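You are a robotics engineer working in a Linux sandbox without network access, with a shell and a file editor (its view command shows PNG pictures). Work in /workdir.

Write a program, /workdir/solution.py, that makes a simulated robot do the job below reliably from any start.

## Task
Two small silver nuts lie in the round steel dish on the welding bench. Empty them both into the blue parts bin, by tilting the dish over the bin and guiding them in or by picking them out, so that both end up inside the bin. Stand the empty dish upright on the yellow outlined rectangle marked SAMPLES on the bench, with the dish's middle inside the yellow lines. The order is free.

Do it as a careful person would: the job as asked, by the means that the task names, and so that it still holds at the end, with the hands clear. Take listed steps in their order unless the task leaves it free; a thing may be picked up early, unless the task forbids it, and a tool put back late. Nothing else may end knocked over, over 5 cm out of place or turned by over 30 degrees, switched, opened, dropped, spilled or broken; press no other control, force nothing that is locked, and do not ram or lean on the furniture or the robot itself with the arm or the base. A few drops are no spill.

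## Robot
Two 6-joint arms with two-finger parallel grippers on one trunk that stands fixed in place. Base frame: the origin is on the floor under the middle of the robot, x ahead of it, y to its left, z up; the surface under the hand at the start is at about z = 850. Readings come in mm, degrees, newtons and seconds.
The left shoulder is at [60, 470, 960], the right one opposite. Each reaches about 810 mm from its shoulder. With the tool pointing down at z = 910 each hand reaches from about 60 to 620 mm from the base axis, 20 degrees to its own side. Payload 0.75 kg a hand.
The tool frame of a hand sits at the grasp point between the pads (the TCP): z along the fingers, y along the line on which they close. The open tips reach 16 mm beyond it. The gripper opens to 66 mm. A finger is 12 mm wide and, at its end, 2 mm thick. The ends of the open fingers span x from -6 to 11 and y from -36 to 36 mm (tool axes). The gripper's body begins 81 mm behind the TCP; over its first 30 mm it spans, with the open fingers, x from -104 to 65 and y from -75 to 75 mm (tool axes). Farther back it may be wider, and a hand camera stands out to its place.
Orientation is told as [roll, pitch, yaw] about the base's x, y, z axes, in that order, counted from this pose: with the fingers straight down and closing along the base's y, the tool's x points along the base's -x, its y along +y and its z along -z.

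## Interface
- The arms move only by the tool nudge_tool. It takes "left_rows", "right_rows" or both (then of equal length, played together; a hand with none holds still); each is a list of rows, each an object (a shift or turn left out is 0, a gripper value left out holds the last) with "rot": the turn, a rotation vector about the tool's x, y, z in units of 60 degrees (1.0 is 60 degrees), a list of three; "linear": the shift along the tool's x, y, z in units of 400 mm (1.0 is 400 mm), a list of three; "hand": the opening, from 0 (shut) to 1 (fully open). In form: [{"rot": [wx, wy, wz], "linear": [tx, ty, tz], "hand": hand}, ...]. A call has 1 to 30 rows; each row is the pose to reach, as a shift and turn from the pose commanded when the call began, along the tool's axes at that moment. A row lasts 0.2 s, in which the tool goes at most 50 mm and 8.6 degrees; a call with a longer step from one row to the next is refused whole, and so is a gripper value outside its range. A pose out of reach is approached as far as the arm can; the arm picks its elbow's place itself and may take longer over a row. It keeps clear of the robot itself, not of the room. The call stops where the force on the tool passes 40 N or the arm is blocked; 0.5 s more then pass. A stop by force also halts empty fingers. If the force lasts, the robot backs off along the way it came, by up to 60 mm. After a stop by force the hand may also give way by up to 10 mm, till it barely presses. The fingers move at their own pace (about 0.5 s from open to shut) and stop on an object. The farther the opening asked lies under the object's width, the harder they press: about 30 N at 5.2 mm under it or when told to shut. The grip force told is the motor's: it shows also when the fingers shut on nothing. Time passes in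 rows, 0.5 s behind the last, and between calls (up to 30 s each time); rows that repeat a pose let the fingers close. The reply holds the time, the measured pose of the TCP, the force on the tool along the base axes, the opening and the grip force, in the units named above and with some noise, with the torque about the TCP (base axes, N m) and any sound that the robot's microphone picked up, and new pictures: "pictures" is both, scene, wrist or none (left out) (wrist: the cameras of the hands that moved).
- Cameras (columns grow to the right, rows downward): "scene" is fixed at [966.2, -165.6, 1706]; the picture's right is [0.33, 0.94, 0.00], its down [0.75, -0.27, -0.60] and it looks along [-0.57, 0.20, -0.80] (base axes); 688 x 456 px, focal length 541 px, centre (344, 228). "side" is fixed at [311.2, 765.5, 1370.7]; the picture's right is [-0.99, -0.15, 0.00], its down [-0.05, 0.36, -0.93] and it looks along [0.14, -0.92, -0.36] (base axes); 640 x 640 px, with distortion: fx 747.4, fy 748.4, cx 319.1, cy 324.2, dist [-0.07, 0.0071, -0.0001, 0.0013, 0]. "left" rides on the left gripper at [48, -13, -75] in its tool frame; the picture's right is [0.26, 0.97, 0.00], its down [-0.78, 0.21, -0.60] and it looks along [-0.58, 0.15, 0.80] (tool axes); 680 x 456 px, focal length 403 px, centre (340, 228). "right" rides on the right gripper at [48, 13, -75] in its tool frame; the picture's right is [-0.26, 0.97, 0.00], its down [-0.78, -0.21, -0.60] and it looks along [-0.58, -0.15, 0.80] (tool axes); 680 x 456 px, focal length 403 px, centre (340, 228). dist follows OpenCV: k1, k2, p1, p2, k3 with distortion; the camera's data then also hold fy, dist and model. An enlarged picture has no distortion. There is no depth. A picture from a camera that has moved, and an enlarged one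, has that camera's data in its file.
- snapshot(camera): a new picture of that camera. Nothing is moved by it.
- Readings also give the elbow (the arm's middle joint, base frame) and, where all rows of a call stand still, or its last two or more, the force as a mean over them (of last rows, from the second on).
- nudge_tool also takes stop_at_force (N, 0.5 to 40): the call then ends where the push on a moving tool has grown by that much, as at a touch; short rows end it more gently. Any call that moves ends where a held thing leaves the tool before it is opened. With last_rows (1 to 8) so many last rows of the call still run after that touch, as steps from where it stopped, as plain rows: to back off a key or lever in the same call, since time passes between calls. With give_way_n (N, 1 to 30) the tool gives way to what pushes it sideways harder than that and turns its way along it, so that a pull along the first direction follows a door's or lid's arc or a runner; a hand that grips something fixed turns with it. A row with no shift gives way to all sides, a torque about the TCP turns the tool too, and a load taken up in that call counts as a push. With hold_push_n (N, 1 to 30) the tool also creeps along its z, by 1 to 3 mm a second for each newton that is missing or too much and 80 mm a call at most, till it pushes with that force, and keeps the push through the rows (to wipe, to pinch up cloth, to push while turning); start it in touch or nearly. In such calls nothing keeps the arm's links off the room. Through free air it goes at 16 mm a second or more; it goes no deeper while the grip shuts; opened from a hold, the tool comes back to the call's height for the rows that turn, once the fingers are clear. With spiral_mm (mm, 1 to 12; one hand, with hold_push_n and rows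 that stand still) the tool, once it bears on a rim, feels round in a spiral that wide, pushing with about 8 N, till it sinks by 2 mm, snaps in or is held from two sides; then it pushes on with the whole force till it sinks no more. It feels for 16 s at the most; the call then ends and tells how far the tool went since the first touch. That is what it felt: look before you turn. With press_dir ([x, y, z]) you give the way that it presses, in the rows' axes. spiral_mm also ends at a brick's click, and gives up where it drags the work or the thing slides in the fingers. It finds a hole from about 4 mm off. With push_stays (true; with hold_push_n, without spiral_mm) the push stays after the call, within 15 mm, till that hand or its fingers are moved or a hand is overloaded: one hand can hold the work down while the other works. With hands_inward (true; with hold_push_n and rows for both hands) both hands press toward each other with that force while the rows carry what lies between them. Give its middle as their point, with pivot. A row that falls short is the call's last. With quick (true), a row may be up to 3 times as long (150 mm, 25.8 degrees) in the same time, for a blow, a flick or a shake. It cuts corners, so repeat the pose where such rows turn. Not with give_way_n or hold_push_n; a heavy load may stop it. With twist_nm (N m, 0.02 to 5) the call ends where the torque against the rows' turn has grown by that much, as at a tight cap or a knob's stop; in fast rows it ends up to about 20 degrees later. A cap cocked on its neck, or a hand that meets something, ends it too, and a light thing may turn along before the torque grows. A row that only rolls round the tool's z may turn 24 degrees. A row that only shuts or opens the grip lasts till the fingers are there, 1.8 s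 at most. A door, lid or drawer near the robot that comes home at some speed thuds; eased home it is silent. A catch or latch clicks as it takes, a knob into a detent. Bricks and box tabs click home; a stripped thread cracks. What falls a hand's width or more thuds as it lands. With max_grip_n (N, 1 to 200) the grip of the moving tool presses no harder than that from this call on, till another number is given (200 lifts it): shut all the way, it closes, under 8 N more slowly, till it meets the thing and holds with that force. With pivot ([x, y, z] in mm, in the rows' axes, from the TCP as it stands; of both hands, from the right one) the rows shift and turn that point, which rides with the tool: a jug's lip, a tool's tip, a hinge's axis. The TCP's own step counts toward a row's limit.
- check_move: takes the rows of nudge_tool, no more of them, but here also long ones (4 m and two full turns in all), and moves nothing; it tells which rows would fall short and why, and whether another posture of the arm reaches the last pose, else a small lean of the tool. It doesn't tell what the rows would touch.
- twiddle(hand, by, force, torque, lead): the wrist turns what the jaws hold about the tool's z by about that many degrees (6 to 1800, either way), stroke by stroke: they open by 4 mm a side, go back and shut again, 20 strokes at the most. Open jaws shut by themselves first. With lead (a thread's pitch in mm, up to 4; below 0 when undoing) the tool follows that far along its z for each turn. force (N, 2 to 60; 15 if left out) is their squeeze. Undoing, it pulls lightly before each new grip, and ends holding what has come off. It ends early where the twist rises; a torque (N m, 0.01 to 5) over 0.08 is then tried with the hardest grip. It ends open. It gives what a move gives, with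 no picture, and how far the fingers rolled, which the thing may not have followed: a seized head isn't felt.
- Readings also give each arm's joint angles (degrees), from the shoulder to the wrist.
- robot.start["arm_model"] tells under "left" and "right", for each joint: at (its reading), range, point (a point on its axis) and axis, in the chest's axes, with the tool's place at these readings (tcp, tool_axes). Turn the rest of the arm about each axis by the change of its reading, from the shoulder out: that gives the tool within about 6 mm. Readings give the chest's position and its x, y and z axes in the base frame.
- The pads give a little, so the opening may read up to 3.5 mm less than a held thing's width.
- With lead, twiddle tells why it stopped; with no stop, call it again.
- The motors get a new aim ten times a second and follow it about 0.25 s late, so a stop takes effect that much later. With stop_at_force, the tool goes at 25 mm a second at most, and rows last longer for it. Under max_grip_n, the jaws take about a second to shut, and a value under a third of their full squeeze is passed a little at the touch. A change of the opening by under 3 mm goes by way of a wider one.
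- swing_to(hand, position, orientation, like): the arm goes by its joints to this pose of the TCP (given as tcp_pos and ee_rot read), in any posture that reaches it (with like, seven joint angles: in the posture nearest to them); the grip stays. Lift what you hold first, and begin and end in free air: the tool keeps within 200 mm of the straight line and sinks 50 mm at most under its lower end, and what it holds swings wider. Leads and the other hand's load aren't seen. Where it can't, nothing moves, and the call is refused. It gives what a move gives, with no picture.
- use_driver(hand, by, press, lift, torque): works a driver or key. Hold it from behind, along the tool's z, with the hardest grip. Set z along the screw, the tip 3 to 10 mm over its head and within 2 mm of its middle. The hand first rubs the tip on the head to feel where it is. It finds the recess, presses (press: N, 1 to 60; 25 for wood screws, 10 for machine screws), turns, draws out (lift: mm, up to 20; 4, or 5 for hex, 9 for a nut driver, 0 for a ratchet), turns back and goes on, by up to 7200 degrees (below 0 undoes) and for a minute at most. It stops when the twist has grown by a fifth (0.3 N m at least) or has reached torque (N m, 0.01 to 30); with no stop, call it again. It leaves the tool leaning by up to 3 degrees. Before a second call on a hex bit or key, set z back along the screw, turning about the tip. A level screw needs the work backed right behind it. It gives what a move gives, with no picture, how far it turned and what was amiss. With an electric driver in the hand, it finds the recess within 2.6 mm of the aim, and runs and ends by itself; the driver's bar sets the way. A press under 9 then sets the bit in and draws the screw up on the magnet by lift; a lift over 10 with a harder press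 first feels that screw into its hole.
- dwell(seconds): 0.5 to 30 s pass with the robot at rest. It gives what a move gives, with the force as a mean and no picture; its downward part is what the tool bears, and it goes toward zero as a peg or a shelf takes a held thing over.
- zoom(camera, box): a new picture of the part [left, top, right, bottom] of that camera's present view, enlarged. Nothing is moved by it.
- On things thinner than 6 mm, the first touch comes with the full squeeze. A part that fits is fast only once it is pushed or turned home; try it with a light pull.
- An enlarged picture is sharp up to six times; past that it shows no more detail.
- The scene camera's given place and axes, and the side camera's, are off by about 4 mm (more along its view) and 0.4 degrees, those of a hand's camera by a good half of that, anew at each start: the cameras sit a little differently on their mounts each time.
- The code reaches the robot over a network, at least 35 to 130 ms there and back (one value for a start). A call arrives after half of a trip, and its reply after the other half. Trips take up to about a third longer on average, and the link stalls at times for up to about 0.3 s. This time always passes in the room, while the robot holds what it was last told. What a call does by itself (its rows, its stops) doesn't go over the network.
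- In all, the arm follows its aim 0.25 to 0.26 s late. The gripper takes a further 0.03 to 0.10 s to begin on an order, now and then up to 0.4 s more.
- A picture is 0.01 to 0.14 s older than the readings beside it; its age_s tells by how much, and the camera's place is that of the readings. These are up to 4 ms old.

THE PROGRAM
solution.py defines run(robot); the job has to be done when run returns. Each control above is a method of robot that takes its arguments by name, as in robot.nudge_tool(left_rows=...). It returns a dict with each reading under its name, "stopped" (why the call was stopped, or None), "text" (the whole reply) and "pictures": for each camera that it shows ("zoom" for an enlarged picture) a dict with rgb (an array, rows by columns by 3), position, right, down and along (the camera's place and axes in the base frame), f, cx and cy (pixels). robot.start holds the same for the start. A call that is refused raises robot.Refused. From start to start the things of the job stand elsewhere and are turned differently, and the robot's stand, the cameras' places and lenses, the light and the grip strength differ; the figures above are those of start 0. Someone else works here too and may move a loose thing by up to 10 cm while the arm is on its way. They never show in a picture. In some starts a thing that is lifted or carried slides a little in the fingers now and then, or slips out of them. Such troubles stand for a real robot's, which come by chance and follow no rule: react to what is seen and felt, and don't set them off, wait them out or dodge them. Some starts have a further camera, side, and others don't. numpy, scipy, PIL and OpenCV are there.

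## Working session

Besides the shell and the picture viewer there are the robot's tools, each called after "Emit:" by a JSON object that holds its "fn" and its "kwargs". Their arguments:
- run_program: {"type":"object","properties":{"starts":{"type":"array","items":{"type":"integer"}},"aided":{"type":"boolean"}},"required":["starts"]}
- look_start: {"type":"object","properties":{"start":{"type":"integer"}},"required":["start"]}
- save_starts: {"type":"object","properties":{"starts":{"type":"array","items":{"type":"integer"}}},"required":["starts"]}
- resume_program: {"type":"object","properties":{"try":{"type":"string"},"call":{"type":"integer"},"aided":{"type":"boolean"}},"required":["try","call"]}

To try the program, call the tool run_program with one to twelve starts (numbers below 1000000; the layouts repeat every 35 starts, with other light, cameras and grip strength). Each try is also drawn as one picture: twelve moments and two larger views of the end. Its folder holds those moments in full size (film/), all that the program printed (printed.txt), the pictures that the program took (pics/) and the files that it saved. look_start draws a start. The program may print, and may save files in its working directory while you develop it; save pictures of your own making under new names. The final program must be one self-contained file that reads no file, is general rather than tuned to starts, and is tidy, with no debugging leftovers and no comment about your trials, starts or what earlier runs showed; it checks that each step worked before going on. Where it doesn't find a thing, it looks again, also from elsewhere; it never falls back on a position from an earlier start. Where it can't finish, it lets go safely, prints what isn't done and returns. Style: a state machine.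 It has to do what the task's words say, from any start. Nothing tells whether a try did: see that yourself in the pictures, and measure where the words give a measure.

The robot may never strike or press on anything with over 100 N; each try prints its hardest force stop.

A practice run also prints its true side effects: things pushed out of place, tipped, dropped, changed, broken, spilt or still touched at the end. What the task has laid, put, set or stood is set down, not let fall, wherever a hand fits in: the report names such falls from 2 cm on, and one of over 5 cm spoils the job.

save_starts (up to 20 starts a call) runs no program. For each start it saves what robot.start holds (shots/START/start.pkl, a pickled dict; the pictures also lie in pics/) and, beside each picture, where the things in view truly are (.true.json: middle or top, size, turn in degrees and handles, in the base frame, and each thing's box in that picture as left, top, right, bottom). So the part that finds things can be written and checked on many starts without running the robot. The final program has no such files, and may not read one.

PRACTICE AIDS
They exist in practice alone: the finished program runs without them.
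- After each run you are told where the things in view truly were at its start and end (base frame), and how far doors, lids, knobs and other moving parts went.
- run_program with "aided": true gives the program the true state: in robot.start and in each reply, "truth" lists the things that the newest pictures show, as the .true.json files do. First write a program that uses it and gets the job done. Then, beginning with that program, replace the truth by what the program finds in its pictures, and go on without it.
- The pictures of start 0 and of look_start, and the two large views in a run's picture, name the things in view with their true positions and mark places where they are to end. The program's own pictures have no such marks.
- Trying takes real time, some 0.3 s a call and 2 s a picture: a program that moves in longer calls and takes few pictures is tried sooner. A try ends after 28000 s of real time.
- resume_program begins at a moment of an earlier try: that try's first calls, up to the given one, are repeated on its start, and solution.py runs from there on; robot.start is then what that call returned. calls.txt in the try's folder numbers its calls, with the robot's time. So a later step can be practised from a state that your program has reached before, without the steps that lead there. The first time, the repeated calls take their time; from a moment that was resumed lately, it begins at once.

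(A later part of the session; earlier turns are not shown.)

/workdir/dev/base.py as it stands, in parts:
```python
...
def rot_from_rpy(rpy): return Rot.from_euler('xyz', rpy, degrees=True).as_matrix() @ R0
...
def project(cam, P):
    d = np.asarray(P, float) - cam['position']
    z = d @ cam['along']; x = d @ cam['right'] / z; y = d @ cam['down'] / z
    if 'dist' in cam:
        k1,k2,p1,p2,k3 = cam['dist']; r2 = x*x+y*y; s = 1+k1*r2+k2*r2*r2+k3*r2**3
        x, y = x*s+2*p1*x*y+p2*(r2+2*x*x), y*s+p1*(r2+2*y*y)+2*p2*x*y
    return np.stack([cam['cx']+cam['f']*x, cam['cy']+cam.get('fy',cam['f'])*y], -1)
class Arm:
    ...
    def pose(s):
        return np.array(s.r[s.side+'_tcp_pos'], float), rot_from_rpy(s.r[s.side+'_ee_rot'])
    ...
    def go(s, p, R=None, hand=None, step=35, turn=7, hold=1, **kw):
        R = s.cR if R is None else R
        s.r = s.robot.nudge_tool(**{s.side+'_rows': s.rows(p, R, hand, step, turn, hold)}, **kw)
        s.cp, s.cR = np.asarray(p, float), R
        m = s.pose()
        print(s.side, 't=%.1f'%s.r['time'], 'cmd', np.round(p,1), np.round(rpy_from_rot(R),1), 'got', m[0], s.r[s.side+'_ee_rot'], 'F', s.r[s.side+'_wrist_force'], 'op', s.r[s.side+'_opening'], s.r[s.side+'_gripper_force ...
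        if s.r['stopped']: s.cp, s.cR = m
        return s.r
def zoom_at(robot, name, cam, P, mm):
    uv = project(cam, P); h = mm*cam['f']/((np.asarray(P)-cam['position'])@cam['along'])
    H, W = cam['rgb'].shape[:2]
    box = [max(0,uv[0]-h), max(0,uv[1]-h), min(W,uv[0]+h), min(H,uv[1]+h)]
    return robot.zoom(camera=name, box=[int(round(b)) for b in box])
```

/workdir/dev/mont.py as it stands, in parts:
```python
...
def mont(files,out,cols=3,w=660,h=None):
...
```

View /workdir/pics/m.png

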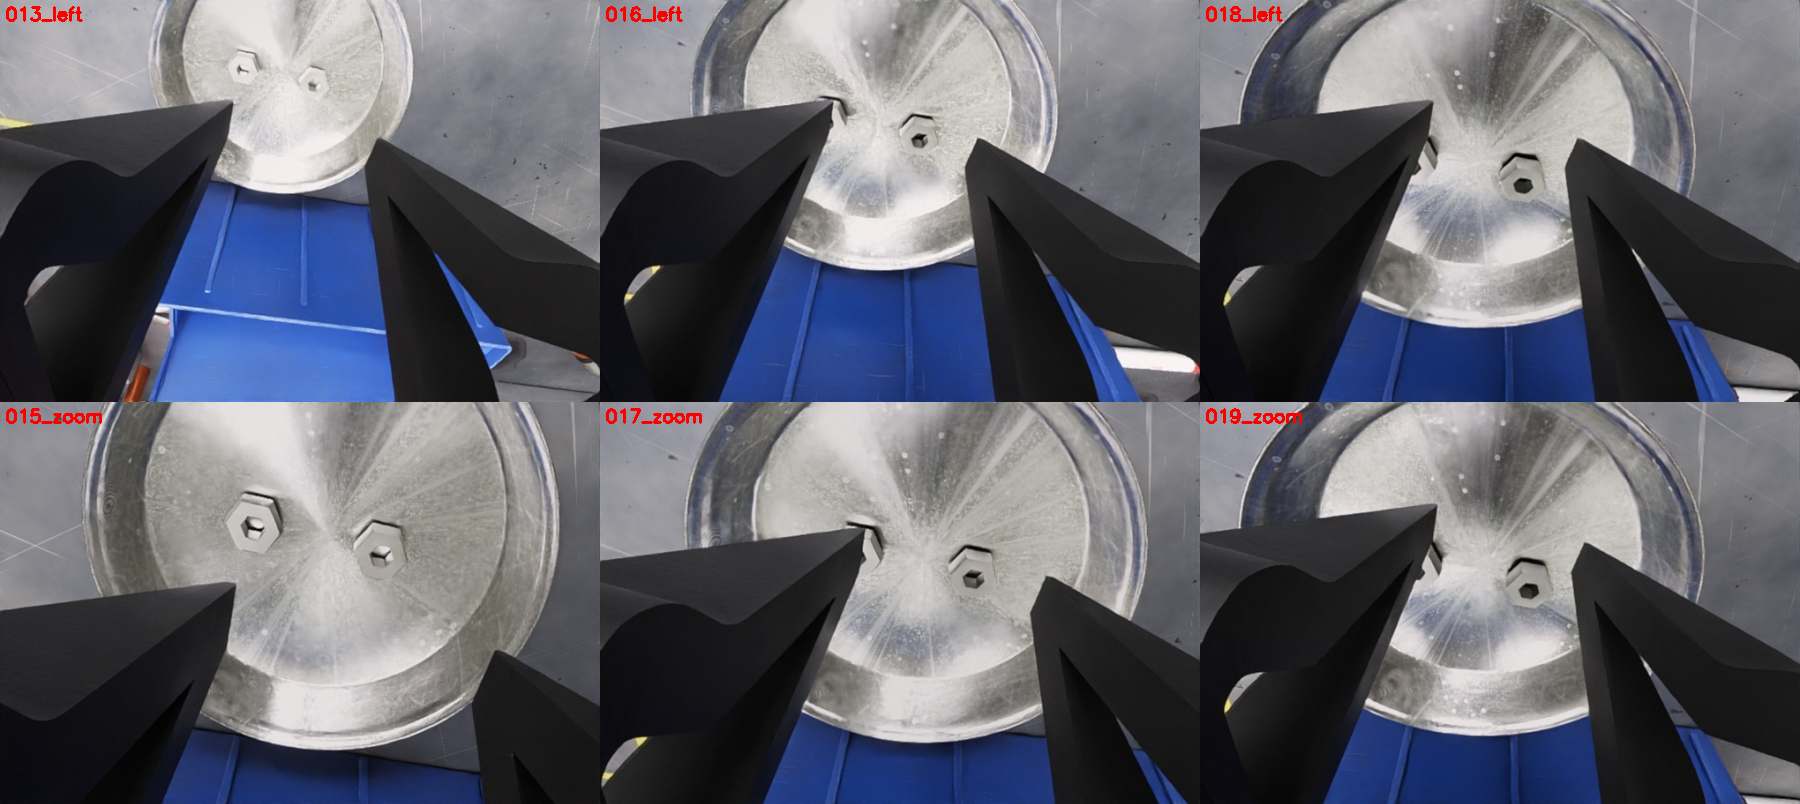

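```bash
cd /workdir; cat > dev/util.py <<'E'
import json,cv2,numpy as np,sys
sys.path.insert(0,'/workdir/dev')
from base import *
def load(p):
    p=p[:-4] if p.endswith('.png') else p
    c=json.load(open(p+'.json')); c={k:(np.array(v) if isinstance(v,list) else v) for k,v in c.items()}
    c['rgb']=cv2.imread(p+'.png')[:,:,::-1].copy(); return c
def circle(c,r,z,n=90):
    a=np.linspace(0,2*np.pi,n); return np.stack([c[0]+r*np.cos(a),c[1]+r*np.sin(a),np.full(n,z)],1)
def draw(im,cam,P,col=(0,0,255),s=1):
    cv2.polylines(im,[np.round((project(cam,P)*s-0.5)*16).astype(np.int32)],False,col,1,cv2.LINE_AA,4)
def rectify(cam,c,z,half,mm):
    g=np.arange(-half,half+1e-6,mm); X,Y=np.meshgrid(g,g)
    uv=project(cam,np.stack([c[0]+X,c[1]+Y,np.full_like(X,z)],-1)).astype(np.float32)-0.5
    return cv2.remap(cam['rgb'],uv[...,0],uv[...,1],cv2.INTER_LINEAR)
E
python3 - <<'E'
import sys; sys.path.insert(0,'dev')
from util import *; from mont import mont
P='runs/003_start0/pics/'
out=[]
for n in ['001_zoom','003_zoom','015_zoom']:
    c=load(P+n); im=cv2.resize(c['rgb'][:,:,::-1],None,fx=1.5,fy=1.5,interpolation=cv2.INTER_CUBIC)
    draw(im,c,circle([440,60],74,891),s=1.5); draw(im,c,circle([440,60],60,864),(0,255,0),s=1.5)
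    for y in (35,80): draw(im,c,circle([440,y],9.8,872,7)[:,[0,1,2]],(255,0,0),s=1.5)
    out.append(im)
c=load(P+'002_zoom'); im=cv2.resize(c['rgb'][:,:,::-1],None,fx=1.5,fy=1.5,interpolation=cv2.INTER_CUBIC); out.append(im)
Rz=Rot.from_euler('z',1,degrees=True).as_matrix()
for k,n in ((3,'002_zoom'),(1,'003_zoom')):
  for z in (850,915,975):
    Q=np.array([[-75,-117.5,z],[75,-117.5,z],[75,117.5,z],[-75,117.5,z],[-75,-117.5,z]])@Rz.T+[615,117,0]
    draw(out[k],load(P+n),Q,(0,255,255),s=1.5)
mont([out[0],out[3],out[1],out[2]],'pics/m.png',2,900)
E
```

```text
(no output)
```

View /workdir/pics/m.png

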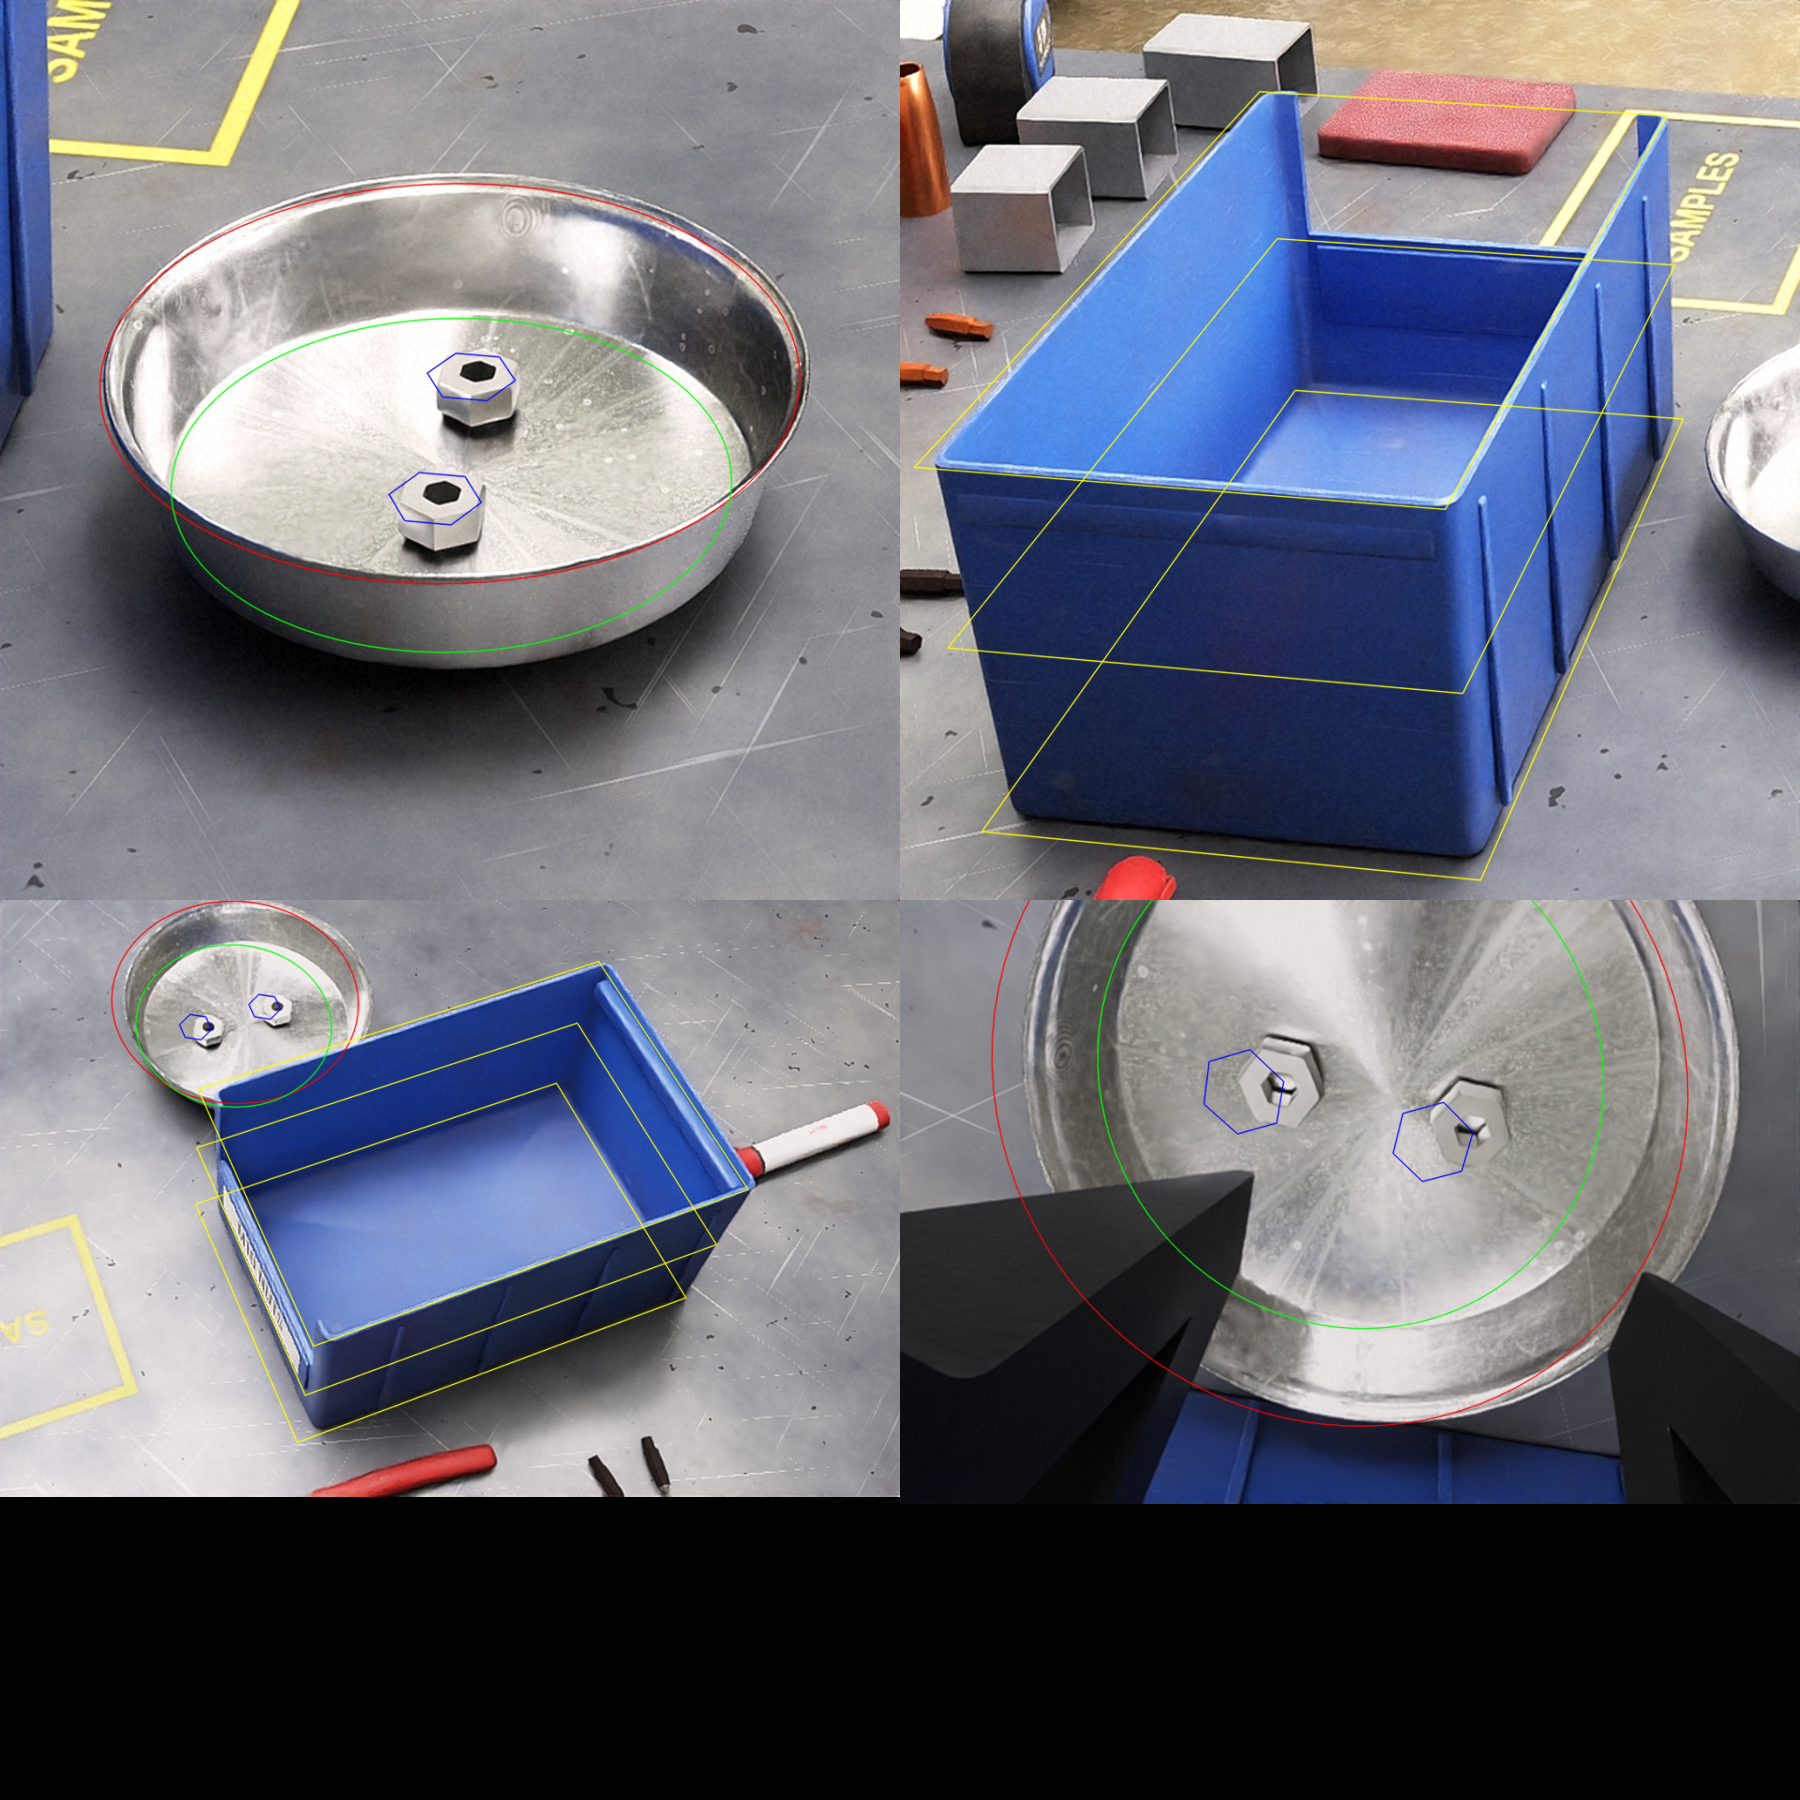

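```bash
cd /workdir; cat > dev/reach.py <<'E'
import numpy as np
from scipy.spatial.transform import Rotation as Rot
R0=np.diag([-1.,1,-1])
def box(x0,x1,y0,y1,z0,z1,s=12):
    g=[np.linspace(a,b,max(2,int(np.ceil(abs(b-a)/s))+1)) for a,b in((x0,x1),(y0,y1),(z0,z1))]
    P=np.stack(np.meshgrid(*g,indexing='ij'),-1)
    m=np.ones(P.shape[:3],bool); m[1:-1,1:-1,1:-1]=False
    return P[m]
G=np.vstack([box(-4,9,-18,18,0,16),box(-14,19,-28,28,-22,0),box(-25,30,-40,40,-81,-22),box(-17,22,-75,75,-100,-81),box(-31,36,-40,40,-100,-92),box(-104,-58,-22,22,-140,-96),box(44,68,-25,-1,-92,-68),box(-22,25,-25,25,-220,-100)])
print(len(G))
def clear(P,b):
    Q=P-[b[0],b[1],850]
    h=np.clip(Q[...,2],0,125)/125
    dx=np.abs(Q[...,0])-(67+4*h); dy=np.abs(Q[...,1])-(108+2*h)
    out=np.hypot(np.maximum(dx,0),np.maximum(dy,0)); ins=np.maximum(-np.maximum(dx,dy),0)
    return np.hypot(np.maximum(out+ins-2,0),np.maximum(Q[...,2]-125,0)).min(-1)
for b in [(620,100),(615,117),(620,150),(570,50),(570,100),(570,150),(660,60)]:
  for tip in (858,873,890):
    best=(0,)
    X,Y=np.meshgrid(np.arange(-50,51,10),np.arange(-40,91,10)); XY=np.c_[X.ravel(),Y.ravel()]+b
    for yaw in range(-60,11,10):
      for lean in range(10,46,5):
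        for roll in (-20,-10,0,10):
          R=Rot.from_euler('xyz',[roll,-lean,yaw],degrees=True).as_matrix()@R0
          p=np.c_[XY,np.full(len(XY),tip)]-R@[2.5,0,16]
          w=p-200*R[:,2]; ok=np.linalg.norm(w-[60,470,960],axis=1)<592
          if not ok.any(): continue
          c=clear(p[ok][:,None]+G@R.T,b); i=c.argmax()
          if c[i]>best[0]: best=(round(c[i],1),yaw,lean,roll,(XY[ok][i]-b).tolist(),round(np.linalg.norm(w[ok][i]-[60,470,960])))
    print(b,tip,best)
E
time python3 dev/reach.py
```

```text
922
(620, 100) 858 (np.float64(1.3), 0, 35, 0, [50, 50], 589)
(620, 100) 873 (np.float64(1.5), 0, 35, 0, [50, 50], 591)
(620, 100) 890 (np.float64(1.4), 0, 45, 0, [50, 10], 589)
(615, 117) 858 (np.float64(4.8), 10, 30, -20, [50, -10], 587)
(615, 117) 873 (np.float64(5.3), 10, 30, -20, [50, -10], 589)
(615, 117) 890 (np.float64(5.8), 10, 30, -20, [50, -10], 592)
(620, 150) 858 (np.float64(6.0), 10, 25, -20, [50, -10], 588)
(620, 150) 873 (np.float64(8.6), 10, 25, -20, [50, -10], 590)
(620, 150) 890 (np.float64(6.8), 10, 30, -10, [50, 10], 591)
(570, 50) 858 (np.float64(4.8), 10, 30, -20, [50, -10], 590)
(570, 50) 873 (np.float64(5.3), 10, 30, -20, [50, -10], 592)
(570, 50) 890 (np.float64(3.8), 10, 30, -20, [50, 0], 588)
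(570, 100) 858 (np.float64(8.0), 10, 20, -10, [40, 10], 589)
(570, 100) 873 (np.float64(9.6), 10, 15, -20, [40, -10], 591)
(570, 100) 890 (np.float64(9.1), 10, 25, -20, [50, -30], 588)
(570, 150) 858 (np.float64(9.3), 0, 20, 0, [40, -10], 590)
(570, 150) 873 (np.float64(12.5), 10, 10, -10, [30, 0], 590)
(570, 150) 890 (np.float64(13.9), 0, 10, -20, [30, -20], 587)
(660, 60) 858 (np.float64(0.8), 0, 45, 0, [-40, -10], 589)
(660, 60) 873 (np.float64(0.3), 0, 45, 0, [-40, -10], 590)
(660, 60) 890 (np.float64(0.6), 0, 45, 0, [-50, -10], 585)
real	0m39.490s
user	0m24.902s
sys	0m14.659s
```

```bash
cd /workdir; cat > dev/reach2.py <<'E'
import numpy as np
from scipy.spatial.transform import Rotation as Rot
from scipy.optimize import differential_evolution
exec(open('dev/reach.py').read().split('def clear')[0])
G=G.astype(np.float32)
def boxd(Q,c,h): return np.linalg.norm(np.maximum(np.abs(Q-np.float32(c))-np.float32(h),0),axis=-1)
def clear(P,b):
    Q=P-np.float32([b[0],b[1],850]); Q[...,0]=np.abs(Q[...,0])
    return np.minimum.reduce([boxd(Q,[70,0,62],[2.5,116,63]),boxd(Q,[0,110,62],[72,6,63]),boxd(Q,[0,-114,34],[72,3,34]),boxd(Q,[66,-114,62],[6,3,63])]).min(-1)
for b in [(620,100),(620,150),(570,50),(570,100),(570,150)]:
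 for sh in (470,-470):
  for margin in (12,):
    def cost(v,show=False):
        v=np.atleast_2d(v.T)
        R=Rot.from_rotvec(np.c_[v[:,3:5],0*v[:,0]],degrees=True).as_matrix()@Rot.from_euler('z',v[:,5],degrees=True).as_matrix()@R0
        tip=v[:,:3]+[b[0],b[1],850]; p=tip-R@[2.5,0,16]
        d=np.linalg.norm(p-200*R[:,:,2]-[60,sh,960],axis=1)
        c=clear(np.float32(p[:,None]+np.einsum('nij,gj->ngi',R,G)),b)
        c2=clear(np.float32(p[:,None]-30*R[:,None,:,2]+np.einsum('nij,gj->ngi',R,G[::3])),b)
        if show: print(b,sh,np.round(v[0]),'d',d.round(),'clear',c.round(1))
        return v[:,2]+5*np.maximum(0,d-592)+20*np.maximum(0,margin-c)+20*np.maximum(0,margin-c2)
    for yr in [(-180,-120),(-120,-60),(-60,0),(0,60),(60,120),(120,180)]:
        if sh<0 and b[1]>50: continue
        r=differential_evolution(cost,[(-55,55),(-95,95),(6,160),(-60,60),(-60,60),yr],vectorized=True,updating='deferred',maxiter=70,popsize=10,polish=False,seed=0)
        cost(r.x,True)
E
time python3 dev/reach2.py
```

```text
922
(620, 100) 470 [   7.   51.   57.    0.  -24. -179.] d [592.] clear [12.2]
(620, 100) 470 [ 13.  53.  76.  -8. -24. -94.] d [590.] clear [12.3]
(620, 100) 470 [ -8.  30.  71. -17. -16.  -2.] d [592.] clear [12.4]
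(620, 100) 470 [ -4.  33.  75. -16. -18.   0.] d [588.] clear [13.6]
(620, 100) 470 [  5.  35.  70. -23. -14.  92.] d [591.] clear [12.2]
(620, 100) 470 [ 12.  46.  58.  -1. -26. 178.] d [590.] clear [12.]
(620, 150) 470 [   6.   -5.   51.  -13.  -17. -180.] d [592.] clear [13.3]
(620, 150) 470 [  8.  64.  65.   1. -17. -91.] d [591.] clear [12.2]
(620, 150) 470 [-17.  32.  64. -12.  -8.  -2.] d [592.] clear [12.9]
(620, 150) 470 [  8. -34.  75. -31. -14.  16.] d [592.] clear [13.9]
(620, 150) 470 [  1.  51.  58.  -9. -13.  89.] d [586.] clear [12.2]
(620, 150) 470 [ -0.  -7.  44. -13. -15. 175.] d [591.] clear [11.7]
(570, 50) 470 [  13.   51.   55.    4.  -25. -179.] d [591.] clear [12.2]
(570, 50) 470 [  9. -34.  74. -38. -12. -71.] d [592.] clear [12.7]
(570, 50) 470 [-16.  29.  64. -15. -10.  -1.] d [592.] clear [12.1]
(570, 50) 470 [ -9.  34.  70. -14. -12.   1.] d [592.] clear [14.1]
(570, 50) 470 [ -0.  41.  59. -14. -11.  92.] d [592.] clear [12.]
(570, 50) 470 [ 11.  44.  55.  -1. -22. 171.] d [591.] clear [12.9]
(570, 50) -470 [  -3.  -40.   70.   41.  -10. -180.] d [591.] clear [11.9]
(570, 50) -470 [   6.  -70.   69.   38.   -9. -103.] d [591.] clear [12.1]
(570, 50) -470 [ -1. -83.  82.  28. -15. -20.] d [590.] clear [12.3]
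(570, 50) -470 [ 23. -63.  71.  29. -23.  50.] d [591.] clear [11.8]
(570, 50) -470 [  9. -71.  71.  39. -12.  77.] d [586.] clear [12.3]
(570, 50) -470 [ 11. -52.  72.  30. -21. 176.] d [591.] clear [12.1]
(570, 100) 470 [  -6.   -4.   39.  -10.  -10. -180.] d [590.] clear [12.1]
(570, 100) 470 [  1.  62.  56.   3. -11. -94.] d [591.] clear [12.3]
(570, 100) 470 [-22.  31.  56. -12.  -1.  -6.] d [590.] clear [12.1]
(570, 100) 470 [-12.  19.  62. -11.  -9.   2.] d [585.] clear [12.3]
(570, 100) 470 [-6. 46. 47. -8. -4. 94.] d [588.] clear [12.3]
(570, 100) 470 [  1.   4.  38.  -5. -14. 177.] d [588.] clear [12.]
(570, 150) 470 [ -25.   -5.   23.   -9.    4. -175.] d [590.] clear [12.6]
(570, 150) 470 [ -7.   9.  43.  -8.  -2. -78.] d [591.] clear [12.1]
(570, 150) 470 [-21.  37.  51.  -7.   4.  -0.] d [588.] clear [12.5]
(570, 150) 470 [-1. 41. 44. -1. -2. 53.] d [592.] clear [13.2]
(570, 150) 470 [-13.  39.  40.   0.   0.  83.] d [590.] clear [12.1]
(570, 150) 470 [-30.   8.  19.  -4.   4. 180.] d [588.] clear [12.3]
real	0m57.407s
user	0m53.787s
sys	0m3.621s
```

```bash
cd /workdir; cat dev/base.py > solution.py; cat >> solution.py <<'E'
def run(robot):
    P = robot.start['pictures']
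    T = robot.start['truth']
    T = T['things'] if isinstance(T,dict) and 'things' in T else T
    if isinstance(T,dict): T=[t for v in T.values() for t in (v['things'] if isinstance(v,dict) else v)]
    dish=np.array([t for t in T if 'dish' in t['name']][0]['centre']); bn=np.array([t for t in T if 'bin' in t['name']][0]['centre'])
    L = Arm(robot,'left'); Rr = Arm(robot,'right')
    log=[]
    def keep(tag,r,name):
        log.append(dict(tag=tag,cam=r['pictures'][name],left=(L.pose(),L.r['left_joint angles'],L.r['left_opening']),right=(Rr.pose(),Rr.r['right_joint angles'],Rr.r['right_opening']),truth=r.get('truth')))
    keep('start',robot.start,'left')
    Rr.go([280,-400,1130])
    keep('scene_dish',zoom_at(robot,'scene',P['scene'],dish,110),'zoom')
    for yaw,hs in ((-90,(1010,950,912)),(-150,(1000,945,912))):
        R=rot_from_rpy([0,0,yaw])
        if yaw==-90: L.go([dish[0]-60,dish[1]+70,1100],R,hand=1)
        else: L.go([dish[0]-20,dish[1]+30,1010],R,hand=1)
        for i,z in enumerate(hs):
            p=np.r_[dish[:2],z]+(R[:,0]*35 if i==0 else [0,20,0] if yaw==-90 else [0,-25,0])
            if yaw==-150 and i==0: p[0]-=25
            r=L.go(p,R,hand=1 if i==0 else 0.6,step=15,pictures='wrist'); keep(f'dish{yaw}_{z}',r,'left')
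    L.go([dish[0]-20,dish[1]+30,1030],rot_from_rpy([0,0,-150]),hand=0.25)
    r=L.go([bn[0]-30,bn[1]+30,1030],Rot.from_rotvec([-15,-32,0],degrees=True).as_matrix()@rot_from_rpy([0,0,-180]),pictures='wrist'); keep('bin',r,'left')
    pickle.dump(log,open('log.pkl','wb'))
E
```

```text
(no output)
```

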